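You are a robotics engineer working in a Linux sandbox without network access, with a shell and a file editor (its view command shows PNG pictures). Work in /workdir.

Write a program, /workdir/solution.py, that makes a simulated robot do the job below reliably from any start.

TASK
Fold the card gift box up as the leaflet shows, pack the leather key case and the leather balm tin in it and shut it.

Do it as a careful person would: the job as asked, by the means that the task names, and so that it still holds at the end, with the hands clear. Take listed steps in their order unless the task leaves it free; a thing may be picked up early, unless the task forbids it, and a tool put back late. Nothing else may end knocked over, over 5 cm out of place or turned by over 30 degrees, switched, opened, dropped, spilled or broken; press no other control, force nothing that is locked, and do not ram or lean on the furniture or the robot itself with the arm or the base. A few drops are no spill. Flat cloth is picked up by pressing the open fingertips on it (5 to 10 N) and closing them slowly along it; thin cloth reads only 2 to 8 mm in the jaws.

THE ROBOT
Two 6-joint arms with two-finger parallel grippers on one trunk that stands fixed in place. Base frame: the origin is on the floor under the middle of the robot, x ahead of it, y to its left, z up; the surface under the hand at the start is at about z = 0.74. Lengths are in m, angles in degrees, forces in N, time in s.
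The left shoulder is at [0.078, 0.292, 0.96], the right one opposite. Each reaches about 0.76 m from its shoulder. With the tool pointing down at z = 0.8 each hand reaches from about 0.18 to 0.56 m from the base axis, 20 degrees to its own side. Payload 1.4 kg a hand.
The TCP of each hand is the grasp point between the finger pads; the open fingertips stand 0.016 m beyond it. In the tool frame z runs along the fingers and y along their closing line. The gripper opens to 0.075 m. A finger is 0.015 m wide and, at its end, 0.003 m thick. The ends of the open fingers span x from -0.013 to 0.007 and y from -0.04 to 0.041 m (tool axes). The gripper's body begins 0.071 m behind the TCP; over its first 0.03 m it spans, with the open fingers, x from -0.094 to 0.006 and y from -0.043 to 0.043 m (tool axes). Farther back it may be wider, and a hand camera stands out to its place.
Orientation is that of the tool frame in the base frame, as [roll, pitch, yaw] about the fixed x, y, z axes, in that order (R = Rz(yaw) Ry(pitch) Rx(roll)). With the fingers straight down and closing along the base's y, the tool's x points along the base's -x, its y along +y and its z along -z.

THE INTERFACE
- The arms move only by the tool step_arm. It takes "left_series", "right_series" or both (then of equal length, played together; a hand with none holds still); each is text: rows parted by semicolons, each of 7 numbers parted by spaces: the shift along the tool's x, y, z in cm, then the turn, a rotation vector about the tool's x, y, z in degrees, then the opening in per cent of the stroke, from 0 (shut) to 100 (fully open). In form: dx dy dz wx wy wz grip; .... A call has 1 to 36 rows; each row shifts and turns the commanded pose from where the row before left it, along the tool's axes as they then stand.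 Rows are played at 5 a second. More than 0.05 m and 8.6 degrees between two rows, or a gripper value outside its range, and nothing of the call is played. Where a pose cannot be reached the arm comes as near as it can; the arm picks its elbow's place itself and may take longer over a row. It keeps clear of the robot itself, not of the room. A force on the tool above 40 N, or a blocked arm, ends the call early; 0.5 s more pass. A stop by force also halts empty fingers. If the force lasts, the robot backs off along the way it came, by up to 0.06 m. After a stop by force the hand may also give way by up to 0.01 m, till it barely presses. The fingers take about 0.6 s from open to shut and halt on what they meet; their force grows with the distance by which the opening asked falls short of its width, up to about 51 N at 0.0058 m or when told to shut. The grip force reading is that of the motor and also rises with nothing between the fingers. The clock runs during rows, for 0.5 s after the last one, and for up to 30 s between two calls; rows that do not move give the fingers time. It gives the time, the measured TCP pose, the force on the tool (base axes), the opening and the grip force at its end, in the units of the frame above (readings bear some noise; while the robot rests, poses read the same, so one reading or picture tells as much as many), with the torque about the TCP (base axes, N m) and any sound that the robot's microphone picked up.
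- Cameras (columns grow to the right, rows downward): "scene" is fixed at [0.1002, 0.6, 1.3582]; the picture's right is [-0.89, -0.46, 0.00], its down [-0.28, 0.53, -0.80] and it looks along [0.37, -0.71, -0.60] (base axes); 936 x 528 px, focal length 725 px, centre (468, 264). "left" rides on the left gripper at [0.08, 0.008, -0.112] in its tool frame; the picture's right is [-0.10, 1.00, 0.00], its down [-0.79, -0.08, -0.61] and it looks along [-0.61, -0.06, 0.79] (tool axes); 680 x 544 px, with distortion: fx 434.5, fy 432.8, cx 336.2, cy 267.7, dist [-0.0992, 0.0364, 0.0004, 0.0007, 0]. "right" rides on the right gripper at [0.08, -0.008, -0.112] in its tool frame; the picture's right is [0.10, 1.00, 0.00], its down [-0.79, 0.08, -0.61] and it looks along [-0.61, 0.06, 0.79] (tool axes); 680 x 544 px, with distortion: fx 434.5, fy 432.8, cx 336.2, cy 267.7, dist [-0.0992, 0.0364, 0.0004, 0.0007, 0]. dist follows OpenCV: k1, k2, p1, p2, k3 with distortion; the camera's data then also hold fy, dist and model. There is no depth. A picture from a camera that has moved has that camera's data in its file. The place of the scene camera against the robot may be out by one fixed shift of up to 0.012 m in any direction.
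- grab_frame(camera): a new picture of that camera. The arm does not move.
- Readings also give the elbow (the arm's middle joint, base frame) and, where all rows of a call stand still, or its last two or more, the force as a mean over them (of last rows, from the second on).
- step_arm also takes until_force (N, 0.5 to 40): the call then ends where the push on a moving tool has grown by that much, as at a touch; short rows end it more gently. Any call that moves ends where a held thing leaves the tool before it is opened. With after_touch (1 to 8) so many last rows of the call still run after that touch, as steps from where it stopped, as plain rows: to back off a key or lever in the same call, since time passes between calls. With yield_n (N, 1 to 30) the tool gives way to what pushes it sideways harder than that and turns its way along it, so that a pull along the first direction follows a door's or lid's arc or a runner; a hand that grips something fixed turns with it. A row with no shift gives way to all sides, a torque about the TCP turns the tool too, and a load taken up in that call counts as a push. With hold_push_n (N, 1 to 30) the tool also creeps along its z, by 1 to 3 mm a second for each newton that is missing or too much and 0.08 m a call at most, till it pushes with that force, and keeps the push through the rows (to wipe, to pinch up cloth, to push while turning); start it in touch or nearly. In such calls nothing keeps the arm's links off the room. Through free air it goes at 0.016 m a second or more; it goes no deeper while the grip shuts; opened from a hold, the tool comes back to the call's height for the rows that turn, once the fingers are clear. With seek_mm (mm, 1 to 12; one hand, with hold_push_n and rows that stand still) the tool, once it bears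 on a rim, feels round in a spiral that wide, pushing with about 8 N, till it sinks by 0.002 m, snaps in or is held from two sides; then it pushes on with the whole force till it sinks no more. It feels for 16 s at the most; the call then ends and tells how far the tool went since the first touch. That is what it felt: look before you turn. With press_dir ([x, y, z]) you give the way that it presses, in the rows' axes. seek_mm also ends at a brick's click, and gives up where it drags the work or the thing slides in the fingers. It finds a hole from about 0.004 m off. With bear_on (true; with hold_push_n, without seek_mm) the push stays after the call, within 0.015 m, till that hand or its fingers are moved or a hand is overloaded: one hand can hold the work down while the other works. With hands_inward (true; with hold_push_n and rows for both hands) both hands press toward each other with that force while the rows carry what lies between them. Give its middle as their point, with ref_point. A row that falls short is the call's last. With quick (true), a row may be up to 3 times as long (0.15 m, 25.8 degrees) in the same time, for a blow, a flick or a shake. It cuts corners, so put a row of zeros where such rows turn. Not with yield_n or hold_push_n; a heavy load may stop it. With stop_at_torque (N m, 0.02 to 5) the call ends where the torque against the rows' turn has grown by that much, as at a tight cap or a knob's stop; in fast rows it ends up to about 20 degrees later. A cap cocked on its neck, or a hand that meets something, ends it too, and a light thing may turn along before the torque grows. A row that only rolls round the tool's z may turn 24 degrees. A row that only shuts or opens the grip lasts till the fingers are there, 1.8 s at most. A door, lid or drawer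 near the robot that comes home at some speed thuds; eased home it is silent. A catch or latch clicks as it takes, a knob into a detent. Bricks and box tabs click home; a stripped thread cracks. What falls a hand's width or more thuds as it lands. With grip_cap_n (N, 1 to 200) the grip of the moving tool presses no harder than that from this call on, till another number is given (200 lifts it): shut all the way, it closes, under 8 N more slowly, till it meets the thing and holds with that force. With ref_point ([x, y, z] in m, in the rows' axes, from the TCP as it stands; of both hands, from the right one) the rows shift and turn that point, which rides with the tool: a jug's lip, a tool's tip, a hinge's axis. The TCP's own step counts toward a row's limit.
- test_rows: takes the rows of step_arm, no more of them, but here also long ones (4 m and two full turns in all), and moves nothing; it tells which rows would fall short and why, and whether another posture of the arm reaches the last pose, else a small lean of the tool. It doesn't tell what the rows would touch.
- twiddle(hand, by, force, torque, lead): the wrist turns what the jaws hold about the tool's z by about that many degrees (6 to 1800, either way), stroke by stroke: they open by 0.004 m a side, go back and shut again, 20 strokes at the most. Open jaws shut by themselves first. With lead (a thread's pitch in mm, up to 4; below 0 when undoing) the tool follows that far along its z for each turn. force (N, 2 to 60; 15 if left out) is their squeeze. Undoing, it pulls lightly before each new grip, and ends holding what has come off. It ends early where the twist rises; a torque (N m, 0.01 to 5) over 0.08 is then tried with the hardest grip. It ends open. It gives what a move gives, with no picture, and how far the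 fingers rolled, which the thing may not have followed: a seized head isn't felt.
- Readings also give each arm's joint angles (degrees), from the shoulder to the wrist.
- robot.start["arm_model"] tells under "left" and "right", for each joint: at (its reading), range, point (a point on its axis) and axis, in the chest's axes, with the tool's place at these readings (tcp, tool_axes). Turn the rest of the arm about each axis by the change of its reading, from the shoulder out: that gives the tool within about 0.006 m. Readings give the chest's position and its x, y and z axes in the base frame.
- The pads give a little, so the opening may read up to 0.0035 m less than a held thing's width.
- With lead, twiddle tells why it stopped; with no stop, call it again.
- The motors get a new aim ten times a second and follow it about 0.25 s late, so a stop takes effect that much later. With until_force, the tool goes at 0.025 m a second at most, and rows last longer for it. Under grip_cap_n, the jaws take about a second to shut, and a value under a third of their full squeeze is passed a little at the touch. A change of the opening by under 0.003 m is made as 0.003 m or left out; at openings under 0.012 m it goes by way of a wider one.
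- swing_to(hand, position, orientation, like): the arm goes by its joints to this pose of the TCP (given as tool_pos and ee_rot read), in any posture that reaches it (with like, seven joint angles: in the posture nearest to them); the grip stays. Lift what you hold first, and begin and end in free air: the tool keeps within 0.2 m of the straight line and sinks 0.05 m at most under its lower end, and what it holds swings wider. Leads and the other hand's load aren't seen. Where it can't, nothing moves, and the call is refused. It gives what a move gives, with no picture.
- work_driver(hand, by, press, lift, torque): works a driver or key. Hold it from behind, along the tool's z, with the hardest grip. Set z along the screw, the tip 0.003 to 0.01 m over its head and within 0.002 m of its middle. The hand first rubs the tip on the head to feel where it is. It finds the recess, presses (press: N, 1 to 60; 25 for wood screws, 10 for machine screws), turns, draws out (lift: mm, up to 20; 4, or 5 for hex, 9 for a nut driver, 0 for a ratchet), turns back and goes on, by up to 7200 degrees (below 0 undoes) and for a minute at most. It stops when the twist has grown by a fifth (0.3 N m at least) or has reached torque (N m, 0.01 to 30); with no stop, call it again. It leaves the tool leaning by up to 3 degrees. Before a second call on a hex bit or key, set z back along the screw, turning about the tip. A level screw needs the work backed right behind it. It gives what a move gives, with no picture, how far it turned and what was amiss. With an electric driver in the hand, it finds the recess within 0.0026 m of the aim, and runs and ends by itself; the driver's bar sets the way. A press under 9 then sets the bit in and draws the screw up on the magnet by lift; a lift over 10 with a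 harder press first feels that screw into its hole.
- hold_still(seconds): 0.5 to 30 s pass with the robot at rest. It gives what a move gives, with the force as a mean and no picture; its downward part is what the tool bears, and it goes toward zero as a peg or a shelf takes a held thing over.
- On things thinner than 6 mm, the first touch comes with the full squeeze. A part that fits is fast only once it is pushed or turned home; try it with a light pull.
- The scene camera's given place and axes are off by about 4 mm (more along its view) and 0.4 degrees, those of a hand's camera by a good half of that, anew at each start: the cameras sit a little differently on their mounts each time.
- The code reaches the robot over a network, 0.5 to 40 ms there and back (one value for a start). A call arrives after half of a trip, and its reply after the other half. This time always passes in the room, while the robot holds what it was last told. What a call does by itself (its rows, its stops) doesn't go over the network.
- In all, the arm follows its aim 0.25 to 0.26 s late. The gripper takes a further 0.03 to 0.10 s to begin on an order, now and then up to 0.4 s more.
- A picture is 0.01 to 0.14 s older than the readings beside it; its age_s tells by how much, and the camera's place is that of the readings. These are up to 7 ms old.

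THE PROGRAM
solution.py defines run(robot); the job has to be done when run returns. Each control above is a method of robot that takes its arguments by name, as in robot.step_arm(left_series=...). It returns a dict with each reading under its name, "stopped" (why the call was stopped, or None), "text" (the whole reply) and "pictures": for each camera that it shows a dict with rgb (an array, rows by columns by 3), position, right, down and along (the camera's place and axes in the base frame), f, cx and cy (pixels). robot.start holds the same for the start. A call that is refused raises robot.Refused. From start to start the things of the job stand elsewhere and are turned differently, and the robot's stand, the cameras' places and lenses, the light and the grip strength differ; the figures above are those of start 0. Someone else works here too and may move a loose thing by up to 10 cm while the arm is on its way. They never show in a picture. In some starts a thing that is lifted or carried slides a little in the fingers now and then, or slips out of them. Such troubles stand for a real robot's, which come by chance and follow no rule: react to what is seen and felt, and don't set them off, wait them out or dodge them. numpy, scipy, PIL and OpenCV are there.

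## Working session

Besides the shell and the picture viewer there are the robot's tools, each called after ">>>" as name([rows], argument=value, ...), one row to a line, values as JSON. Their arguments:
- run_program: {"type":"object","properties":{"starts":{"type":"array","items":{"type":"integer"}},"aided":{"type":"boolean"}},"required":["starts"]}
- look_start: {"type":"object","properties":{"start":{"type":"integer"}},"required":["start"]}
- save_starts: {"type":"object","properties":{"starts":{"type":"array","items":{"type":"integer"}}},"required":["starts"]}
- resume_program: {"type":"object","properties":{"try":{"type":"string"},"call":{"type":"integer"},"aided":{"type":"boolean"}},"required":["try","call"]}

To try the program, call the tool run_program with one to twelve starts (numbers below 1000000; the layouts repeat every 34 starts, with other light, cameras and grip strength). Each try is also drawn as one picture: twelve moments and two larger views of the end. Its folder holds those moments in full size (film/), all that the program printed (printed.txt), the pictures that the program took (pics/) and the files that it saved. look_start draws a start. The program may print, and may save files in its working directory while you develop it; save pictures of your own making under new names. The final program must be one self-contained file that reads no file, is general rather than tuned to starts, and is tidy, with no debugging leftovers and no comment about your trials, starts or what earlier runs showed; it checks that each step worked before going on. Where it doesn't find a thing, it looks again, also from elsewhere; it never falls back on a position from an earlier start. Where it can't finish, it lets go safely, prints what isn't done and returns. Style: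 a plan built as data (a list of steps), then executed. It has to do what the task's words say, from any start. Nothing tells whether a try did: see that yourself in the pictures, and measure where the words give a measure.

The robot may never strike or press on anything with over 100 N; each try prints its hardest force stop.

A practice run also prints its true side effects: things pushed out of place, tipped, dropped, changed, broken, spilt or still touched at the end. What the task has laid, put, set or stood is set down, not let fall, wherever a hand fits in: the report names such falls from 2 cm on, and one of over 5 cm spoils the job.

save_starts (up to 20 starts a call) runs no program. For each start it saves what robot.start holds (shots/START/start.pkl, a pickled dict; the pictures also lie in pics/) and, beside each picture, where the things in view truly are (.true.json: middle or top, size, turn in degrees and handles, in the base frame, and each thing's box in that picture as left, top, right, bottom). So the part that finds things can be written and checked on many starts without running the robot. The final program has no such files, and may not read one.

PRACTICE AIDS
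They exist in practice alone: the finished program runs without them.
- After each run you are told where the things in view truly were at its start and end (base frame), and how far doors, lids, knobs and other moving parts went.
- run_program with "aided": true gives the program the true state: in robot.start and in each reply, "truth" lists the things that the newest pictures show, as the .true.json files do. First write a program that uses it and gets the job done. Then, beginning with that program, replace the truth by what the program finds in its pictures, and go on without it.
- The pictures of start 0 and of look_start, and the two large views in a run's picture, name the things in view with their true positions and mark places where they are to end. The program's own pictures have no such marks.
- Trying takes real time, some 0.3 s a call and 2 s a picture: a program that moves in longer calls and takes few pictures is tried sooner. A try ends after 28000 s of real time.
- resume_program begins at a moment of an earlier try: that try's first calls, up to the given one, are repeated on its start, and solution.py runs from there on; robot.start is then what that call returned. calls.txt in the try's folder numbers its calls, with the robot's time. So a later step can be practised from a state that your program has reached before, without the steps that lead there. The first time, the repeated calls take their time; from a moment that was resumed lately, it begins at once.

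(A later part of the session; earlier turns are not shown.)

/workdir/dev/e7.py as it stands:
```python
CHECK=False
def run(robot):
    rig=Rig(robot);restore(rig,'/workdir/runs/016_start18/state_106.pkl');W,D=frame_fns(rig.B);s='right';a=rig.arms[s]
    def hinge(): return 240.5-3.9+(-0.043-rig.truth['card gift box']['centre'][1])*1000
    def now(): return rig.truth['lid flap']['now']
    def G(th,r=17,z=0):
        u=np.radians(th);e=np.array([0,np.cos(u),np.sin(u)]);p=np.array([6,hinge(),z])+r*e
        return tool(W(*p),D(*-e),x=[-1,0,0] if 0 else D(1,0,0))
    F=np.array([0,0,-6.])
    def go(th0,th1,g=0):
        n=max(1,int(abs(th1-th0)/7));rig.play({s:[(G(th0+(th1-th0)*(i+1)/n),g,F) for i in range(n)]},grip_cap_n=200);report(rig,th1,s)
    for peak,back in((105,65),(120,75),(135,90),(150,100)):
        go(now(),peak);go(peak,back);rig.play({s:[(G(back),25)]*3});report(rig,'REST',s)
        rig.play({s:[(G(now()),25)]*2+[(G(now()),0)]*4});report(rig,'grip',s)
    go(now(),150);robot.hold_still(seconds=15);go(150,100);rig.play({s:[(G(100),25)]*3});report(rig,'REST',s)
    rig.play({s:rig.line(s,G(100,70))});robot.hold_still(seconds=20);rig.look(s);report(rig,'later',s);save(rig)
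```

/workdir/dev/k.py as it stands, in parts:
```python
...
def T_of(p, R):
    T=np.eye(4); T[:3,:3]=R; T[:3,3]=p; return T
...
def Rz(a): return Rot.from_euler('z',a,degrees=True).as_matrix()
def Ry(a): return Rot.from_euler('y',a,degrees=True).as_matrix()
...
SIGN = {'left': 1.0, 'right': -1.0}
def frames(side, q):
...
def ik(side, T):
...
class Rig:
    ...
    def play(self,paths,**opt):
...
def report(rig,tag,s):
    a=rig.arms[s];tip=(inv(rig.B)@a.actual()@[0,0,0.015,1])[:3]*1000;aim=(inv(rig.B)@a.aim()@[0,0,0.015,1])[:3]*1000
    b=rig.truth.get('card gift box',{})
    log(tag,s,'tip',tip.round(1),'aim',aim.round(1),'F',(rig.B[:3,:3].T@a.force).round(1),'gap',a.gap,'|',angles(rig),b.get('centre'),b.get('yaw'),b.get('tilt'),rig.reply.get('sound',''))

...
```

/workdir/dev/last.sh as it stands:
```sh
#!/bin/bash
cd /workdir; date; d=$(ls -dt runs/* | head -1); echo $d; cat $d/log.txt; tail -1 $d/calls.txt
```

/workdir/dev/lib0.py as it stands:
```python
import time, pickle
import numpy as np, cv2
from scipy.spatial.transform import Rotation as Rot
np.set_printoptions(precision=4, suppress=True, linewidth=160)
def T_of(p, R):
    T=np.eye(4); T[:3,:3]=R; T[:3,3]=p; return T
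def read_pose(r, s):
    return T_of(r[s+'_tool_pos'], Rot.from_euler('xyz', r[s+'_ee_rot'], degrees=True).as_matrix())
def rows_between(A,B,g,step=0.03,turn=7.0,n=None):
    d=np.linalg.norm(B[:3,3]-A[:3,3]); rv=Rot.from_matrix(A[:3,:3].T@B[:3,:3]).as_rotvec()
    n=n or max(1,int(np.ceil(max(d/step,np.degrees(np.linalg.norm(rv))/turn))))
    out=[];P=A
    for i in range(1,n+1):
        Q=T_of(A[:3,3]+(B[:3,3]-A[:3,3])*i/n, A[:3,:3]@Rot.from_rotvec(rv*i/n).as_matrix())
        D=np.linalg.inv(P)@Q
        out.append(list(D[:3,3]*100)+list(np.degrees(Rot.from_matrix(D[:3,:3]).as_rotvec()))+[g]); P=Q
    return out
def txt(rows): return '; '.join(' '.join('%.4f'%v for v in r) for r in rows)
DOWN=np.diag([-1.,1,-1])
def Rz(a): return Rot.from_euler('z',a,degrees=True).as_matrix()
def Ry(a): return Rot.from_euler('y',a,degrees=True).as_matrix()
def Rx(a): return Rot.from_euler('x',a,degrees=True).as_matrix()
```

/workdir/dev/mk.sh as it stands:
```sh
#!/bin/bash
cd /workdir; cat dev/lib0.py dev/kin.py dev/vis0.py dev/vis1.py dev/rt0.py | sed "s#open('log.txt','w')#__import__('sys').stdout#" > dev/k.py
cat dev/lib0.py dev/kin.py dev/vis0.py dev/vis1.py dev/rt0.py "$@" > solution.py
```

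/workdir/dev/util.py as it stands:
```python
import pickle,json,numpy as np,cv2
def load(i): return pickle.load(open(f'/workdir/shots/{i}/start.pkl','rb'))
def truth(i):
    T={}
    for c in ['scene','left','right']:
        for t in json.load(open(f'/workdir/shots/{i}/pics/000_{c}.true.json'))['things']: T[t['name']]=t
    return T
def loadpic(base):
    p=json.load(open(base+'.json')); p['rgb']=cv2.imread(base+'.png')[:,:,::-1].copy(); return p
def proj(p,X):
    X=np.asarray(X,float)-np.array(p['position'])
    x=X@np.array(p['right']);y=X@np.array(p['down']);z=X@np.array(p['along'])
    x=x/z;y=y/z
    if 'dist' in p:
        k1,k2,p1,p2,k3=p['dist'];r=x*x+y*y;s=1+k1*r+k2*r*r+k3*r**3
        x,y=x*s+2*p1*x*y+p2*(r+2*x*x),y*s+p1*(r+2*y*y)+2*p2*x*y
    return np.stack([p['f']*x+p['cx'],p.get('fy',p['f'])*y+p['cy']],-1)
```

```bash
cd /workdir; dev/last.sh
```

```text
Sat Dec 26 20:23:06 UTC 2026
runs/017_start18
105 right tip [  7.9 202.1  16.6] aim [  5.9 200.2  16.4] F [10.5  2.8  7.1] gap 0.0021 | lf=105 [0.469, -0.01, 0.742] -175.0 0 
65 right tip [  7.7 214.3  14.7] aim [  5.9 210.8  15.4] F [ 4.9 -0.   4.2] gap 0.0021 | lf=66 [0.469, -0.011, 0.742] -175.0 0 
REST right tip [  8.  213.4  14.5] aim [  5.9 211.8  15.4] F [ 3.2 -0.4 -0.9] gap 0.0192 | lf=54 [0.469, -0.011, 0.741] -175.0 0 
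grip right tip [  5.7 215.8  13.7] aim [  5.9 214.7  13.7] F [ 6.8 -2.2  1.1] gap 0.0021 | lf=53 [0.471, -0.008, 0.742] -175.0 0 
120 right tip [  6.8 193.   12.9] aim [  5.9 193.1  14.7] F [11.1  5.4  6.7] gap 0.0021 | lf=120 [0.47, -0.006, 0.742] -175.0 0 
75 right tip [  6.7 206.1  14.8] aim [  5.9 204.   16.4] F [ 4.4 -1.   4.5] gap 0.0021 | lf=76 [0.471, -0.006, 0.742] -175.0 0 
REST right tip [  6.5 204.9  16.6] aim [  5.9 204.   16.4] F [ 4.1 -0.3  0.1] gap 0.0192 | lf=63 [0.471, -0.004, 0.741] -175.0 0 
grip right tip [  6.  205.5  15.3] aim [  5.9 205.4  15.1] F [ 6.4 -1.6  1.1] gap 0.0021 | lf=62 [0.47, -0.001, 0.742] -175.0 0 
135 right tip [  6.6 183.6  10.9] aim [  5.9 182.5  12. ] F [-7.9 -2.5  2.7] gap 0.0021 | lf=135 [0.471, 0.0, 0.742] -175.0 0 
90 right tip [  6.2 194.7  16.1] aim [  5.9 193.6  17. ] F [-6.8 -0.   4.2] gap 0.0021 | lf=90 [0.47, 0.001, 0.742] -175.0 0 
REST right tip [  8.6 193.   17.5] aim [  5.9 192.6  17. ] F [-1.1  0.6 -1.2] gap 0.0192 | lf=75 [0.469, 0.005, 0.742] -175.0 0 
grip right tip [  6.4 192.4  18.6] aim [  5.9 192.9  16.4] F [ 5.1 -0.4  1.1] gap 0.0021 | lf=74 [0.469, 0.01, 0.742] -175.0 0 
UNREACH right -3.4123788827468644 [ 24.5991  87.0122  21.5628  91.4124 130.3542  26.7363]
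UNREACH right -18.108201279047442 [ 26.3965  93.1181  14.0842  99.803  136.2602  32.788 ]
UNREACH right -35.43869909437725 [ 27.8766  95.8641  14.0883 105.7491 141.6233  40.2162]
150 right tip [ 13.2 172.9  12.3] aim [ 34.7 181.   11.9] F [-7.2 -2.9  3.6] gap 0.0021 | lf=138 [0.461, 0.008, 0.742] -175.0 0 
UNREACH right -18.034981129593785 [ 26.2804  93.2559  14.0843  99.8884 136.6609  32.8808]
UNREACH right -5.140452584741041 [ 24.6019  88.6563  18.7077  93.1405 131.0976  27.0796]
100 right tip [ -2.8 170.   13.7] aim [  5.9 182.6  16.7] F [ 0.7 -0.9  4.9] gap 0.0021 | lf=129 [0.482, 0.013, 0.742] -176.0 0 
REST right tip [ -5.8 164.5   8.6] aim [  5.9 177.6  16.7] F [-2.1  0.4  2.2] gap 0.0192 | lf=117 [0.482, 0.022, 0.742] -176.0 0 
grip right tip [ -5.4 165.    9.3] aim [  5.9 163.9  15.2] F [2.6 0.8 6.5] gap 0.0192 | lf=117 [0.482, 0.022, 0.742] -176.0 0 
UNREACH right -7.554799707822539 [ 25.5126  90.3052  14.0807  95.5548 128.88    27.36  ]
UNREACH right -22.562548237590963 [ 27.4796  92.9258  14.0845 100.5201 135.2354  33.8296]
UNREACH right -41.65687759836667 [ 29.0767  95.8934  14.089  107.0326 140.9419  41.8426]
150 right tip [ -4.3 164.5   6.5] aim [ 40.1 172.1  12.6] F [-1.5  1.9  3.7] gap 0.0021 | lf=129 [0.481, 0.026, 0.742] -176.0 0 
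UNREACH right -26.95582623688486 [ 28.1146  93.3072  14.0853 101.6636 135.8424  35.3136]
UNREACH right -11.844713311859877 [ 26.4782  90.9737  14.0819  97.0735 130.4628  29.4588]
100 right tip [ -9.7 157.8   7.3] aim [  5.9 164.6  16.7] F [-1.5 -0.3  2.7] gap 0.0021 | lf=124 [0.488, 0.033, 0.742] -176.0 0 
REST right tip [-11.5 153.    8.3] aim [  5.9 157.6  16.7] F [1.6 2.3 2.8] gap 0.0192 | lf=107 [0.487, 0.041, 0.742] -176.0 0 
later right tip [-14.  138.8  15. ] aim [  5.9 140.4  68.9] F [2.8 0.6 2.3] gap 0.0192 | lf=91 [0.481, 0.067, 0.742] -174.0 0 
SAVED state 127
129 199.7 s grab_frame
```

```bash
cd /workdir/dev; python3 - <<'E'
s=open('e7.py').read()
s=s[:s.index("    for peak,back")]+"""    for peak,t,back in((90,10,70),(90,20,70),(90,30,75),(120,10,90),(120,20,90),(120,30,90)):
        go(now(),peak);robot.hold_still(seconds=t);go(peak,back);rig.play({s:[(G(back),35)]*3});report(rig,'REST',s)
        if t==30: robot.hold_still(seconds=10);rig.play({s:[(G(back),35)]});report(rig,'REST',s)
        rig.play({s:[(G(now()),35)]*2+[(G(now()),0)]*3});report(rig,'grip',s)
"""
open('e7.py','w').write(s)
E
./mk.sh dev/e7.py
```

```text
(no output)
```

>>> resume_program(try="016_start18", call=106, aided=true)

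```text
start 18: the program ran to its end; ended at 316 s after 34 calls; force stops 0; side effects: order box flap is still touched; picture: runs/018_start18/film.png
truly, at the start (base frame, m): card gift box middle [0.475, -0.043, 0.741], turned -175.0 degrees; leather key case middle [0.587, 0.223, 0.75], turned 161.0 degrees; card gift box inside top [0.475, -0.045, 0.743], turned -175.0 degrees; leather balm tin middle [0.428, 0.226, 0.75], turned -55.0 degrees; card gift box right lid wing middle [0.39, -0.234, 0.741], turned to 0.0 degrees (shut 90.0, open 0.0); card gift box lid flap middle [0.498, -0.304, 0.741], turned to 0.0 degrees (shut 90.0, open 0.0); card gift box lid middle [0.49, -0.222, 0.741], turned to -0.0 degrees (shut 90.0, open 0.0); card gift box right back ear middle [0.371, -0.144, 0.741], turned to 0.0 degrees (shut 90.0, open 0.0); card gift box back wall middle [0.483, -0.135, 0.741], turned to -0.0 degrees (shut 90.0, open 0.0)
truly, at the end (base frame, m): card gift box middle [0.467, 0.032, 0.742], turned -175.0 degrees; leather key case middle [0.587, 0.223, 0.75], turned 161.0 degrees; card gift box inside top [0.467, 0.03, 0.743], turned -175.0 degrees; leather balm tin middle [0.427, 0.23, 0.75], turned -56.0 degrees; card gift box lid flap middle [0.488, -0.214, 0.762], turned to 73.8 degrees (shut 90.0, open 0.0); card gift box lid middle [0.482, -0.147, 0.742], turned to 0.0 degrees (shut 90.0, open 0.0); card gift box right lid wing middle [0.382, -0.158, 0.742], turned to 0.4 degrees (shut 90.0, open 0.0); card gift box left lid wing middle [0.583, -0.141, 0.742], turned to 0.3 degrees (shut 90.0, open 0.0); card gift box back wall middle [0.475, -0.06, 0.742], turned to -0.0 degrees (shut 90.0, open 0.0); card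 gift box right back ear middle [0.363, -0.069, 0.742], turned to 0.1 degrees (shut 90.0, open 0.0); card gift box left back ear middle [0.586, -0.05, 0.742], turned to 0.1 degrees (shut 90.0, open 0.0); card gift box right side middle [0.355, 0.022, 0.742], turned to 0.1 degrees (shut 90.0, open 0.0); card gift box left side middle [0.578, 0.042, 0.742], turned to 0.2 degrees (shut 90.0, open 0.0); card gift box front wall middle [0.459, 0.124, 0.742], turned to 0.0 degrees (shut 90.0, open 0.0); card gift box right front ear middle [0.347, 0.114, 0.742], turned to 0.0 degrees (shut 90.0, open 0.0); card gift box left front ear middle [0.57, 0.134, 0.742], turned to 0.0 degrees (shut 90.0, open 0.0)
truly, parts that move: card gift box right lid wing turns from 90 (shut) to 0 (open) degrees: 0 at the start, 0 to 0.5 on the way, 0.4 at the end; card gift box lid flap turns from 90 (shut) to 0 (open) degrees: 0 at the start, 0 to 120.1 on the way, 73.8 at the end; card gift box lid turns from 90 (shut) to 0 (open) degrees: -0 at the start, -0.1 to 0.5 on the way, 0 at the end; card gift box right back ear turns from 90 (shut) to 0 (open) degrees: 0 at the start, 0 to 0.2 on the way, 0.1 at the end; card gift box back wall turns from 90 (shut) to 0 (open) degrees: -0 at the start, -0.1 to 0.4 on the way, -0 at the end; card gift box left lid wing turns from 90 (shut) to 0 (open) degrees: 0.3 at the start, 0.3 to 0.3 on the way, 0.3 at the end; card gift box left back ear turns from 90 (shut) to 0 (open) degrees: 0.2 at the start, 0.1 to 0.2 on the way, 0.1 at the end; card gift box right side turns from 90 (shut) to 0 (open) degrees: 0.1 at the start, 0.1 to 0.2 on the way, 0.1 at the end
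```

```bash
cd /workdir; dev/last.sh
```

```text
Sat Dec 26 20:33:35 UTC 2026
runs/018_start18
90 right tip [  7.1 208.   17.2] aim [  5.9 204.6  17. ] F [-2.7  1.1  4.9] gap 0.0021 | lf=90 [0.47, -0.011, 0.742] -175.0 0 
70 right tip [  7.5 214.   15.1] aim [  5.9 210.4  16. ] F [10.8 -2.2  6.5] gap 0.0021 | lf=70 [0.47, -0.011, 0.742] -175.0 0 
REST right tip [  6.1 212.4  18.8] aim [  5.9 210.4  16. ] F [ 6.9 -0.8  0.7] gap 0.0262 | lf=53 [0.47, -0.01, 0.742] -175.0 0 
grip right tip [  6.2 214.4  13.9] aim [  5.9 213.9  13.5] F [ 4.4 -1.8  0.9] gap 0.0021 | lf=52 [0.47, -0.006, 0.742] -175.0 0 
90 right tip [  5.5 203.2  16.4] aim [  5.9 199.6  17. ] F [-6.6  1.4  3.6] gap 0.0021 | lf=90 [0.471, -0.006, 0.742] -175.0 0 
70 right tip [  5.7 208.7  15.2] aim [  5.9 205.4  16. ] F [ 2.4 -0.6  5.5] gap 0.0021 | lf=71 [0.47, -0.007, 0.742] -175.0 0 
REST right tip [  4.8 206.3  19.5] aim [  5.9 206.4  16. ] F [ 5.  -0.7  0.6] gap 0.0262 | lf=54 [0.471, -0.004, 0.741] -175.0 0 
grip right tip [  5.4 207.3  14.2] aim [  5.9 207.5  13.8] F [ 6.3 -2.   1.2] gap 0.0021 | lf=54 [0.47, 0.0, 0.741] -175.0 0 
90 right tip [  4.7 197.9  16.2] aim [  5.9 193.6  17. ] F [-5.7  0.5  4.5] gap 0.0021 | lf=90 [0.47, -0.001, 0.742] -175.0 0 
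75 right tip [  5.2 201.2  15.1] aim [  5.9 199.   16.4] F [ 3.5 -0.2  4.6] gap 0.0021 | lf=76 [0.47, -0.001, 0.742] -175.0 0 
REST right tip [  7.1 199.3  17.1] aim [  5.9 199.   16.4] F [ 0.9  0.2 -0.5] gap 0.0262 | lf=56 [0.47, 0.002, 0.741] -175.0 0 
REST right tip [  7.6 196.4  16.2] aim [  5.9 196.   16.4] F [-3.6  1.1 -0.3] gap 0.0262 | lf=56 [0.469, 0.007, 0.742] -175.0 0 
grip right tip [  7.2 196.2  14.9] aim [  5.9 196.1  14.1] F [ 6.5 -2.2  1.1] gap 0.0021 | lf=55 [0.469, 0.012, 0.741] -175.0 0 
120 right tip [  6.8 173.5  14.7] aim [  5.9 173.1  14.7] F [11.5  3.9  6.1] gap 0.0021 | lf=120 [0.469, 0.014, 0.742] -175.0 0 
90 right tip [  6.5 180.8  17.7] aim [  5.9 179.6  17. ] F [-9.3 -1.2  4.8] gap 0.0021 | lf=90 [0.468, 0.014, 0.742] -175.0 0 
REST right tip [  7.8 180.7  17.9] aim [  5.9 179.6  17. ] F [ 4.5  0.4 -0.8] gap 0.0262 | lf=74 [0.468, 0.015, 0.742] -175.0 0 
grip right tip [  8.2 183.9  13.5] aim [  5.9 183.3  16.3] F [ 4.7 -0.7  1.1] gap 0.0021 | lf=73 [0.469, 0.018, 0.742] -175.0 0 
120 right tip [  8.2 170.1  11.7] aim [  5.9 167.1  14.7] F [11.   4.6  5.5] gap 0.0021 | lf=120 [0.469, 0.018, 0.742] -175.0 0 
90 right tip [  7.8 176.2  14.3] aim [  5.9 175.6  17. ] F [-7.4 -0.6  4.8] gap 0.0021 | lf=90 [0.47, 0.019, 0.742] -175.0 0 
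REST right tip [  8.  174.1  15.2] aim [  5.9 174.6  17. ] F [-1.4  0.3 -2.4] gap 0.0262 | lf=74 [0.469, 0.021, 0.742] -175.0 0 
grip right tip [  7.3 175.5  14.2] aim [  5.9 177.3  16.4] F [ 0.7 -0.2  1.1] gap 0.0021 | lf=74 [0.469, 0.026, 0.742] -175.0 0 
120 right tip [  7.9 160.2  12. ] aim [  5.9 159.1  14.7] F [13.4  4.8  6.2] gap 0.0021 | lf=120 [0.467, 0.028, 0.742] -175.0 0 
90 right tip [  7.8 167.3  14.2] aim [  5.9 165.6  17. ] F [-1.  -0.2  6.1] gap 0.0021 | lf=91 [0.467, 0.028, 0.742] -175.0 0 
REST right tip [  8.8 166.2  14.7] aim [  5.9 165.6  17. ] F [-2.  -0.4 -1. ] gap 0.0262 | lf=74 [0.466, 0.029, 0.742] -175.0 0 
REST right tip [  8.8 165.2  14.9] aim [  5.9 164.6  17. ] F [-0.1  0.5  0.1] gap 0.0262 | lf=74 [0.466, 0.029, 0.742] -175.0 0 
grip right tip [  7.6 169.4  16.1] aim [  5.9 169.2  16.4] F [-3. -0. -0.] gap 0.0021 | lf=74 [0.467, 0.032, 0.742] -175.0 0 
140 316.5 s step_arm
```

```bash
cd /workdir/dev; cat > box0.py <<'E'
def mirrored(half): return half+[(-x,y) for x,y in half[::-1]]
PANELS={'base':(None,None,None,mirrored([(86.5,-66.5),(86.5,66.5)])),
 'front':('base',(0,-66.5),(0,-1),mirrored([(88,-117.5),(88,-66.5)])),
 'top':('front',(0,-117.5),(0,-1),mirrored([(84.3,-124.5),(84.3,-121),(88,-121),(88,-117.5)])),
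 'inner':('top',(0,-124.5),(0,-1),mirrored([(30.5,-175.8),(32,-178.7),(64.5,-178.7),(66,-175.8),(81.2,-175.8),(84.1,-124.5)])),
 'back':('base',(0,66.5),(0,1),mirrored([(87,66.5),(87,118)])),
 'lid':('back',(0,118),(0,1),mirrored([(83,118),(83,240.5)])),
 'flap':('lid',(0,240.5),(0,1),mirrored([(77.5,240.5),(65.5,283.5)]))}
for _k,_s in(('+',1),('-',-1)):
    for _n,_p,_h,_o,_poly in(('side','base',(86.5,0),(1,0),[(86.5,-65.5),(138,-65.5),(138,64),(86.5,64)]),
        ('fear','side'+_k,(113,-63.5),(0,-1),[(90.4,-125.3),(126,-125.3),(136.2,-106),(136.2,-63.5),(90.4,-63.5)]),
        ('bear','side'+_k,(113,63.5),(0,1),[(90.5,63.5),(136.2,63.5),(136.2,102),(126,121),(90.5,121)]),
        ('wing','lid',(82.5,195),(1,0),[(82.5,124),(88,124.8),(94.2,127.2),(100.3,132.1),(107.5,140.1),(116.5,153.7),(125.4,170),(125.4,218),(82.5,233)])):
        PANELS[_n+_k]=(_p,(_h[0]*_s,_h[1]),(_o[0]*_s,_o[1]),[(x*_s,y) for x,y in _poly][::_s])
TRUE={'front':'front wall','top':'wall top','inner':'inner wall','back':'back wall','lid':'lid','flap':'lid flap'}
for _k,_w in(('+','right'),('-','left')): TRUE.update({'side'+_k:_w+' side','fear'+_k:_w+' front ear','bear'+_k:_w+' back ear','wing'+_k:_w+' lid wing'})
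def about(point,axis,deg):
    R=Rot.from_rotvec(np.radians(deg)*np.array(axis,float)).as_matrix();return T_of(point-R@point,R)
def panel_poses(B,ang):
    out={'base':B}
    for n,(p,h,o,_) in PANELS.items():
        if p: out[n]=out[p]@about(np.array([*h,0])/1000,(o[1],-o[0],0),ang.get(n,0))
    return out
E
cat > col.py <<'E'
from k import *
exec(open('/workdir/dev/box0.py').read())
from scipy.spatial import cKDTree, ConvexHull
def hull_pts(V,step):
    V=np.array(V,float);H=ConvexHull(V);P=[]
    for t in H.simplices:
        a,b,c=V[t];n=int(np.ceil(max(np.linalg.norm(b-a),np.linalg.norm(c-a),np.linalg.norm(c-b))/step))
        P+=[a+(b-a)*i/n+(c-a)*j/n for i in range(n+1) for j in range(n+1-i)]
    P=np.array(P);_,i=np.unique(np.round(P/(step*.7)),axis=0,return_index=True)
    return np.vstack([P[i],V[H.vertices]])
def cub(x,y,z): return [(a,b,c) for a in x for b in y for c in z]
def cyl(a,b,r):
    a,b=np.array(a,float),np.array(b,float);d=(b-a)/np.linalg.norm(b-a);u=np.cross(d,[.3,.5,.8]);u/=np.linalg.norm(u);v=np.cross(d,u)
    return [p+r*(np.cos(t)*u+np.sin(t)*v) for p in(a,b) for t in np.arange(0,6.28,.7854)]
FING_V=[(x,y,z) for x0,x1,t,z in((-5,5,2.3,15),(-9,6,2.6,12),(-30,6,6.3,-12),(-75,6,22,-55),(-94,6,22,-71)) for x in(x0,x1) for y in(0,t)]
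FING=hull_pts(FING_V,7)/1000
PARTS={s:[cub((-94,6),(-43,43),(-101,-71)),cyl((-44,0,-101),(-44,0,-200),31),cub((0,85),(8*SIGN[s]-9,8*SIGN[s]+9),(-128,-112)),cub((68,100),(8*SIGN[s]-15,8*SIGN[s]+15),(-134,-100))] for s in SIGN}
HAND={s:np.vstack([hull_pts(p,12) for p in PARTS[s]])/1000 for s in SIGN}
LINKS={1:cyl((0,0,0),(0,0,264),45),2:cyl((-45,0,10),(-60,0,245),38),3:cub((-32,32),(-38,38),(-30,60)),4:cyl((-45,0,0),(45,0,0),32)}
LINKP={k:hull_pts(v,20)/1000 for k,v in LINKS.items()}
def xf(T,P): return P@T[:3,:3].T+T[:3,3]
def cloud(s,T,gap):
    q,sp=ik(s,T);F=frames(s,q);f=FING+[0,gap/2,0]
    return dict(fing=xf(T,np.vstack([f,f*[1,-1,1]])),hand=xf(T,HAND[s]),arm=np.vstack([xf(F[k],LINKP[k]) for k in(2,3,4)]),q=q,spare=sp)
def box_dist(P,lo,hi): return np.linalg.norm(np.maximum(np.maximum(np.array(lo)-P,P-hi),0),axis=1).min()
def plate(c): return box_dist(np.vstack([c['fing'],c['hand'],c['arm']]),[-.1,-.47,.85],[.13,.47,.895])
def leaflet(c,xl):
    P=np.vstack([c['fing'],c['hand'],c['arm']]);h=np.clip((P[:,0]-xl)*.5+(P[:,2]-.74)*.866,0,.3)
    d=np.hypot(P[:,0]-xl-h*.5,P[:,2]-.74-h*.866);inside=((P[:,0]-xl)*.866-(P[:,2]-.74)*.5>0)&(h<.3)
    return np.where(inside,-d,d).min()
def arms_dist(a,b): return cKDTree(np.vstack([a['fing'],a['hand'],a['arm']])).query(np.vstack([b['fing'],b['hand'],b['arm']]))[0].min()
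PANP={n:hull_pts([(x,y,z) for x,y in v[3] for z in(-1.5,1.5)],5)/1000 for n,v in PANELS.items()}
def box_cloud(B,ang,skip=()):
    T=panel_poses(B,ang);return np.vstack([xf(T[n],PANP[n]) for n in T if n not in skip])
def draw(name,B,ang,hands,views=((200,50),(180,89),(270,10)),centre=None,scale=900):
    polys=[];T=panel_poses(B,ang)
    def solid(V,col):
        V=np.array(V);H=ConvexHull(V)
        for t,e in zip(H.simplices,H.equations): polys.append((V[t],np.array(col)*(0.55+0.45*abs(e[:3]@[.3,.5,.8]))))
    for n in T: solid(xf(T[n],np.array([(x,y,z) for x,y in PANELS[n][3] for z in(-1.5,1.5)])/1000),(150,200,230))
    for s,(U,gap) in hands.items():
        col=(230,140,90) if s=='left' else (90,200,110);F=frames(s,ik(s,U)[0]);f=np.array(FING_V)/1000+[0,gap/2,0]
        for V in[f,f*[1,-1,1]]+[np.array(p)/1000 for p in PARTS[s]]: solid(xf(U,V),col)
        for k,V in LINKS.items(): solid(xf(F[k],np.array(V)/1000),np.array(col)*.7)
    solid(cub((-.1,.13),(-.47,.47),(.85,.895)),(120,120,120))
    c=B[:3,3]+[0,0,.05] if centre is None else centre;out=[]
    for az,el in views:
        d=Rz(az)@Ry(-el)@[1,0,0];r=Rz(az)@[0,1,0];u=np.cross(d,r);im=np.full((520,520,3),40,np.uint8);zb=np.full((520,520),-9.)
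        for V,col in polys:
            p=np.c_[(V-c)@r,-(V-c)@u]*scale+260;z=(V-c)@d
            lo=np.clip(p.min(0).astype(int),0,519);hi=np.clip(p.max(0).astype(int)+2,0,520)
            if (hi<=lo).any(): continue
            A=np.c_[p,np.ones(3)]
            if abs(np.linalg.det(A))<1e-3: continue
            m=np.zeros((hi[1]-lo[1],hi[0]-lo[0]),np.uint8);cv2.fillConvexPoly(m,np.round(p-lo).astype(np.int32),1)
            k=np.linalg.solve(A,z);Z=np.clip(k[0]*np.arange(lo[0],hi[0])[None]+k[1]*np.arange(lo[1],hi[1])[:,None]+k[2],z.min(),z.max())
            sl=np.s_[lo[1]:hi[1],lo[0]:hi[0]];ok=(m>0)&(Z>zb[sl]);zb[sl][ok]=Z[ok];im[sl][ok]=col
        out.append(im)
    im=np.hstack(out)
    if name: cv2.imwrite(name,im)
    return im
def Bof(x,y,yaw): return T_of([x,y,.7415],Rz(yaw))
def crease_tool(B,h,o,along,phi,beta,sg,point,at=(0,0,.015)):
    """tool rolled by phi about the crease; point=(out,up) mm from the crease"""
    o=np.array([*o,0.]);t=np.array([o[1],-o[0],0]);R0=np.array([np.cross(sg*o,[0,0,-1]),sg*o,[0,0,-1]]).T
    R=Rot.from_rotvec(t*np.radians(phi)).as_matrix()@R0@Ry(-beta)
    p=(np.array([*h,0])+t*along+o*point[0]+[0,0,point[1]])/1000
    return B@T_of(p-R@at,R)
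E
cat > /tmp/f1.py <<'E'
import sys;sys.path.insert(0,'/workdir/dev')
from col import *
def seq(B,n,along,beta,sg,top=148,roll=35):
    _,h,o,_=PANELS[n];L=51 if n[0] in 'si' else 43
    P=[crease_tool(B,h,o,along,0,beta,sg,(L-35,1.5)),crease_tool(B,h,o,along,roll,beta,sg,(20,15))]
    for th in(90,top): u=np.radians(th);P.append(crease_tool(B,h,o,along,th-90,beta,sg,(20*np.cos(u),20*np.sin(u))))
    return P
def best(B,n,s,top=148,xl=9):
    out=(-99,)
    for sg in(1,-1):
        for beta in(-30,-15,0,15,30):
            for along in((-30,0,30) if n[0]!='w' else (0,)):
                P=seq(B,n,along,beta,sg,top);m=min(ik(s,T)[1] for T in P)
                if m>out[0]:
                    C=[cloud(s,T,g) for T,g in zip(P,(.075,.05,.003,.003))]
                    m=min(m,min(plate(c) for c in C)*1000-20,min(c['hand'][:,2].min() for c in C)*1000-748,min(leaflet(c,xl) for c in C)*1000-5)
                    if m>out[0]: out=(m,sg,beta,along)
    return out
if __name__=='__main__':
  for yaw in(180,165,150,135):
    print('yaw',yaw)
    for x in(.36,.40,.44):
        print(x,' | '.join('y%.2f '%y+' '.join('%s%s%3.0f'%(n[-1],s[0],best(Bof(x,y,yaw),n,s,xl=x+.19)[0]) for n in('side+','side-') for s in('right','left')) for y in(-.15,-.08,0,.08)))
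E
time python3 /tmp/f1.py
```

```text
yaw 180
0.36 y-0.15 +r  2 +l-27 -r 13 -l  6 | y-0.08 +r  3 +l -1 -r 13 -l 11 | y0.00 +r  3 +l  3 -r 13 -l 13 | y0.08 +r -1 +l  3 -r 11 -l 13
0.4 y-0.15 +r -8 +l-27 -r 13 -l-11 | y-0.08 +r -8 +l-19 -r 13 -l  6 | y0.00 +r-13 +l-13 -r 11 -l 11 | y0.08 +r-19 +l -8 -r  6 -l 13
0.44 y-0.15 +r-18 +l-31 -r 13 -l-18 | y-0.08 +r-18 +l-19 -r 11 -l -7 | y0.00 +r-18 +l-18 -r  6 -l  6 | y0.08 +r-19 +l-18 -r -7 -l 11
yaw 165
0.36 y-0.15 +r  6 +l-25 -r 13 -l-18 | y-0.08 +r  7 +l-18 -r 13 -l  6 | y0.00 +r  7 +l-17 -r 13 -l 11 | y0.08 +r  6 +l-10 -r 11 -l 13
0.4 y-0.15 +r  6 +l-54 -r 13 -l-33 | y-0.08 +r  6 +l-29 -r 13 -l-15 | y0.00 +r  6 +l-20 -r 11 -l  6 | y0.08 +r  6 +l-18 -r 10 -l 13
0.44 y-0.15 +r -6 +l-88 -r 13 -l-68 | y-0.08 +r -1 +l-57 -r 11 -l-38 | y0.00 +r  4 +l-34 -r 11 -l-18 | y0.08 +r -9 +l-35 -r  6 -l  6
yaw 150
0.36 y-0.15 +r 11 +l-72 -r 13 -l-55 | y-0.08 +r 11 +l-35 -r 13 -l-19 | y0.00 +r 11 +l-24 -r 13 -l 13 | y0.08 +r 11 +l-18 -r 11 -l 13
0.4 y-0.15 +r 10 +l-99 -r 13 -l-89 | y-0.08 +r 11 +l-68 -r 13 -l-53 | y0.00 +r 11 +l-36 -r 13 -l-14 | y0.08 +r 11 +l-29 -r 11 -l 13
0.44 y-0.15 +r  6 +l-99 -r 13 -l-99 | y-0.08 +r  6 +l-99 -r 13 -l-88 | y0.00 +r  6 +l-64 -r 11 -l-49 | y0.08 +r  6 +l-38 -r  6 -l-11
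yaw 135
0.36 y-0.15 +r 13 +l-99 -r 13 -l-99 | y-0.08 +r 13 +l-67 -r 13 -l-51 | y0.00 +r 13 +l-38 -r 13 -l  4 | y0.08 +r 11 +l-17 -r 11 -l 13
0.4 y-0.15 +r 11 +l-99 -r 13 -l-99 | y-0.08 +r 13 +l-98 -r 13 -l-80 | y0.00 +r 13 +l-43 -r 13 -l-24 | y0.08 +r 11 +l-18 -r 11 -l 13
0.44 y-0.15 +r 11 +l-99 -r 13 -l-99 | y-0.08 +r 11 +l-99 -r 13 -l-99 | y0.00 +r 11 +l-67 -r 11 -l-51 | y0.08 +r 11 +l-35 -r 11 -l  6
real	0m4.589s
user	0m4.581s
sys	0m0.095s
```

```bash
cd /workdir/dev; cat > /tmp/f2.py <<'E'
import sys;sys.path.insert(0,'/workdir/dev')
from col import *
def seq(B,n,along,beta,sg,top,roll):
    _,h,o,_=PANELS[n];L=51 if n[0] in 'si' else 58 if n[0]=='t' else 43
    P=[crease_tool(B,h,o,along,0,beta,sg,(L-35,1.5)),crease_tool(B,h,o,along,roll,beta,sg,(20,15))]
    for th in(90,top): u=np.radians(th);P.append(crease_tool(B,h,o,along,th-90,beta,sg,(20*np.cos(u),20*np.sin(u))))
    return P
def ev(B,n,s,sg,beta,along,top,xl,roll=42):
    P=seq(B,n,along,beta,sg,top,roll);C=[cloud(s,T,g) for T,g in zip(P,(.075,.05,.003,.003))]
    return min(c['spare'] for c in C),min(plate(c) for c in C)*1000-20,min(c['hand'][:,2].min() for c in C)*1000-743,min(leaflet(c,xl) for c in C)*1000
def table(n,s,top,poses,alongs=(-30,0,30)):
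    print('==',n,s)
    R=[]
    for sg in(1,-1):
        for beta in(-30,-15,0,10,20,30):
            for along in alongs:
                if min(ik(s,T)[1] for B,xl in poses for T in seq(B,n,along,beta,sg,top,42))<-10: continue
                E=np.array([ev(B,n,s,sg,beta,along,top,xl) for B,xl in poses]).min(0);R.append((min(E[0]*2,*E[1:]),sg,beta,along,E.round(0)))
    for r in sorted(R,key=lambda r:-r[0])[:4]: print(r[1:])
if __name__=='__main__':
  for yaw,y in((150,-.04),(150,.02),(160,-.02)):
    print('#### yaw',yaw,'y',y)
    poses=[(Bof(.37,y,yaw),.55),(Bof(.42,y,yaw),.68)]
    table('side+','right',146,poses);table('side-','right',146,poses);table('top','left',115,poses,(0,))
E
time python3 /tmp/f2.py
```

```text
#### yaw 150 y -0.04
== side+ right
(1, 20, -30, array([ 26.,  38.,  18., 119.]))
(1, 20, 0, array([ 24.,  53.,  18., 105.]))
(1, 20, 30, array([20., 68., 18., 92.]))
(1, 30, -30, array([ 27.,  37.,  14., 131.]))
== side- right
(-1, 0, 30, array([ 24., 101.,  22.,  51.]))
(-1, 10, -30, array([12., 99., 21., 36.]))
(-1, 10, 0, array([36., 84., 21., 49.]))
(-1, 10, 30, array([37., 68., 21., 62.]))
== top left
(1, 10, 0, array([ 32., 135.,  47.,  63.]))
(1, 20, 0, array([ 44., 123.,  43.,  78.]))
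(1, 30, 0, array([ 43., 117.,  38.,  83.]))
#### yaw 150 y 0.02
== side+ right
(1, 20, -30, array([ 30.,  38.,  18., 118.]))
(1, 20, 0, array([ 26.,  53.,  18., 106.]))
(1, 30, -30, array([ 27.,  37.,  14., 131.]))
(1, 30, 0, array([ 27.,  50.,  14., 118.]))
== side- right
(-1, 10, 30, array([34., 76., 21., 62.]))
(-1, 20, -30, array([22., 76., 18., 38.]))
(-1, 20, 0, array([39., 61., 18., 52.]))
(-1, 20, 30, array([39., 47., 18., 66.]))
== top left
(1, 10, 0, array([ 45., 135.,  47.,  63.]))
(1, 0, 0, array([ 26., 150.,  49.,  43.]))
(1, 20, 0, array([ 45., 123.,  43.,  78.]))
(1, 30, 0, array([ 46., 116.,  38.,  83.]))
#### yaw 160 y -0.02
== side+ right
(1, 30, -30, array([ 27.,  47.,  14., 118.]))
(1, 30, 0, array([ 27.,  57.,  14., 109.]))
(1, 30, 30, array([ 26.,  68.,  14., 100.]))
(1, 20, -30, array([  7.,  51.,  18., 107.]))
== side- right
(-1, 10, 0, array([13., 67., 21., 42.]))
(-1, 10, 30, array([35., 55., 21., 51.]))
(-1, 20, -30, array([25., 57., 18., 34.]))
(-1, 20, 0, array([47., 45., 18., 44.]))
== top left
(1, 10, 0, array([ 30., 119.,  47.,  85.]))
(1, 20, 0, array([ 42., 104.,  43., 103.]))
(1, 30, 0, array([ 40.,  94.,  38., 110.]))
(1, 0, 0, array([ -5., 137.,  49.,  65.]))
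real	0m3.564s
user	0m2.127s
sys	0m0.388s
```

```bash
cd /workdir; ls; ls dev runs; wc -l dev/*.py; cat dev/mk.sh dev/last.sh
```

```text
dev
pics
runs
shots
solution.py
start0
tmp
dev:
box0.py
col.py
e1.py
e2.py
e3.py
e4.py
e5.py
e6.py
e7.py
k.py
kin.py
last.sh
lib0.py
mk.sh
rt0.py
util.py
vis0.py
vis1.py

runs:
003_start7
004_start14
004_start7
004_start8
005_start7
006_start7
007_start7
008_start18
009_start18
010_start18
011_start18
012_start18
013_start18
014_start7
015_start18
016_start18
017_start18
018_start18
   23 dev/box0.py
   68 dev/col.py
   31 dev/e1.py
   44 dev/e2.py
   15 dev/e3.py
   20 dev/e4.py
   28 dev/e5.py
   31 dev/e6.py
   15 dev/e7.py
  322 dev/k.py
   34 dev/kin.py
   22 dev/lib0.py
  170 dev/rt0.py
   17 dev/util.py
   73 dev/vis0.py
   23 dev/vis1.py
  936 total
#!/bin/bash
cd /workdir; cat dev/lib0.py dev/kin.py dev/vis0.py dev/vis1.py dev/rt0.py | sed "s#open('log.txt','w')#__import__('sys').stdout#" > dev/k.py
cat dev/lib0.py dev/kin.py dev/vis0.py dev/vis1.py dev/rt0.py "$@" > solution.py
#!/bin/bash
cd /workdir; date; d=$(ls -dt runs/* | head -1); echo $d; cat $d/log.txt; tail -1 $d/calls.txt
```

```bash
cd /workdir/dev; cat lib0.py kin.py box0.py
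```

```text
import time, pickle
import numpy as np, cv2
from scipy.spatial.transform import Rotation as Rot
np.set_printoptions(precision=4, suppress=True, linewidth=160)
def T_of(p, R):
    T=np.eye(4); T[:3,:3]=R; T[:3,3]=p; return T
def read_pose(r, s):
    return T_of(r[s+'_tool_pos'], Rot.from_euler('xyz', r[s+'_ee_rot'], degrees=True).as_matrix())
def rows_between(A,B,g,step=0.03,turn=7.0,n=None):
    d=np.linalg.norm(B[:3,3]-A[:3,3]); rv=Rot.from_matrix(A[:3,:3].T@B[:3,:3]).as_rotvec()
    n=n or max(1,int(np.ceil(max(d/step,np.degrees(np.linalg.norm(rv))/turn))))
    out=[];P=A
    for i in range(1,n+1):
        Q=T_of(A[:3,3]+(B[:3,3]-A[:3,3])*i/n, A[:3,:3]@Rot.from_rotvec(rv*i/n).as_matrix())
        D=np.linalg.inv(P)@Q
        out.append(list(D[:3,3]*100)+list(np.degrees(Rot.from_matrix(D[:3,:3]).as_rotvec()))+[g]); P=Q
    return out
def txt(rows): return '; '.join(' '.join('%.4f'%v for v in r) for r in rows)
DOWN=np.diag([-1.,1,-1])
def Rz(a): return Rot.from_euler('z',a,degrees=True).as_matrix()
def Ry(a): return Rot.from_euler('y',a,degrees=True).as_matrix()
def Rx(a): return Rot.from_euler('x',a,degrees=True).as_matrix()
SHOULDER_Z, YAW_X, YAW_Y, SHOULDER_OUT = 0.96, 0.06, 0.30, 0.02
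UPPER, FORE, FORE_BEND, WRIST = 0.264, 0.2522, np.radians(13.76), 0.0739
WRIST_IN_TOOL = np.array([-0.0439, 0.0, -0.1664])
LIMITS = np.array([[-148, 173], [-88, 118], [2, 175], [-88, 88], [2, 178], [-118, 118]], float)
SIGN = {'left': 1.0, 'right': -1.0}
def frames(side, q):
    s = SIGN[side]
    T = T_of([YAW_X, s*YAW_Y, SHOULDER_Z], Rz(-s*q[0])); out=[T]
    T = T @ T_of([SHOULDER_OUT,0,0], Ry(q[1])); out.append(T)
    T = T @ T_of([0,0,UPPER], Ry(q[2])); out.append(T)
    T = T @ T_of([-FORE*np.sin(FORE_BEND),0,FORE*np.cos(FORE_BEND)], Ry(q[3])); out.append(T)
    T = T @ T_of([0,0,WRIST], Rx(-s*(q[4]-90))); out.append(T)
    T = T @ T_of([0,0,0], Rz(-s*q[5])); out.append(T)
    out.append(T @ T_of(-WRIST_IN_TOOL, np.eye(3)))
    return out
def fk(side,q): return frames(side,q)[-1]
def ik(side, T):
    s = SIGN[side]
    w = T[:3,3] + T[:3,:3] @ WRIST_IN_TOOL - [YAW_X, s*YAW_Y, SHOULDER_Z]
    az = np.arctan2(w[1], w[0])
    R = Rz(-np.degrees(az)) @ T[:3,:3]
    pitch = np.arctan2(R[0,2], R[2,2]) % (2*np.pi)
    lean = np.arcsin(np.clip(-R[1,2],-1,1))
    roll = np.arctan2(R[1,0], R[1,1])
    a = np.hypot(w[0], w[1]) - SHOULDER_OUT - WRIST*np.sin(pitch); b = w[2] - WRIST*np.cos(pitch)
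    d = np.hypot(a,b)
    c = (d*d-UPPER**2-FORE**2)/(2*UPPER*FORE)
    bend = np.arccos(np.clip(c,-1,1))
    q2 = np.arctan2(a,b) - np.arctan2(FORE*np.sin(bend), UPPER+FORE*np.cos(bend))
    q3 = bend + FORE_BEND
    q = np.degrees([-s*az, q2, q3, pitch-q2-q3, np.pi/2 - s*lean, -s*roll])
    spare = min((q-LIMITS[:,0]).min(), (LIMITS[:,1]-q).min(), (UPPER+FORE-0.004-d)*1000)
    return q, spare
def joints(r,s): return np.array(r[s+'_joint angles'])[[0,1,3,4,5,6]]
def mirrored(half): return half+[(-x,y) for x,y in half[::-1]]
PANELS={'base':(None,None,None,mirrored([(86.5,-66.5),(86.5,66.5)])),
 'front':('base',(0,-66.5),(0,-1),mirrored([(88,-117.5),(88,-66.5)])),
 'top':('front',(0,-117.5),(0,-1),mirrored([(84.3,-124.5),(84.3,-121),(88,-121),(88,-117.5)])),
 'inner':('top',(0,-124.5),(0,-1),mirrored([(30.5,-175.8),(32,-178.7),(64.5,-178.7),(66,-175.8),(81.2,-175.8),(84.1,-124.5)])),
 'back':('base',(0,66.5),(0,1),mirrored([(87,66.5),(87,118)])),
 'lid':('back',(0,118),(0,1),mirrored([(83,118),(83,240.5)])),
 'flap':('lid',(0,240.5),(0,1),mirrored([(77.5,240.5),(65.5,283.5)]))}
for _k,_s in(('+',1),('-',-1)):
    for _n,_p,_h,_o,_poly in(('side','base',(86.5,0),(1,0),[(86.5,-65.5),(138,-65.5),(138,64),(86.5,64)]),
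        ('fear','side'+_k,(113,-63.5),(0,-1),[(90.4,-125.3),(126,-125.3),(136.2,-106),(136.2,-63.5),(90.4,-63.5)]),
        ('bear','side'+_k,(113,63.5),(0,1),[(90.5,63.5),(136.2,63.5),(136.2,102),(126,121),(90.5,121)]),
        ('wing','lid',(82.5,195),(1,0),[(82.5,124),(88,124.8),(94.2,127.2),(100.3,132.1),(107.5,140.1),(116.5,153.7),(125.4,170),(125.4,218),(82.5,233)])):
        PANELS[_n+_k]=(_p,(_h[0]*_s,_h[1]),(_o[0]*_s,_o[1]),[(x*_s,y) for x,y in _poly][::_s])
TRUE={'front':'front wall','top':'wall top','inner':'inner wall','back':'back wall','lid':'lid','flap':'lid flap'}
for _k,_w in(('+','right'),('-','left')): TRUE.update({'side'+_k:_w+' side','fear'+_k:_w+' front ear','bear'+_k:_w+' back ear','wing'+_k:_w+' lid wing'})
def about(point,axis,deg):
    R=Rot.from_rotvec(np.radians(deg)*np.array(axis,float)).as_matrix();return T_of(point-R@point,R)
def panel_poses(B,ang):
    out={'base':B}
    for n,(p,h,o,_) in PANELS.items():
        if p: out[n]=out[p]@about(np.array([*h,0])/1000,(o[1],-o[0],0),ang.get(n,0))
    return out
```

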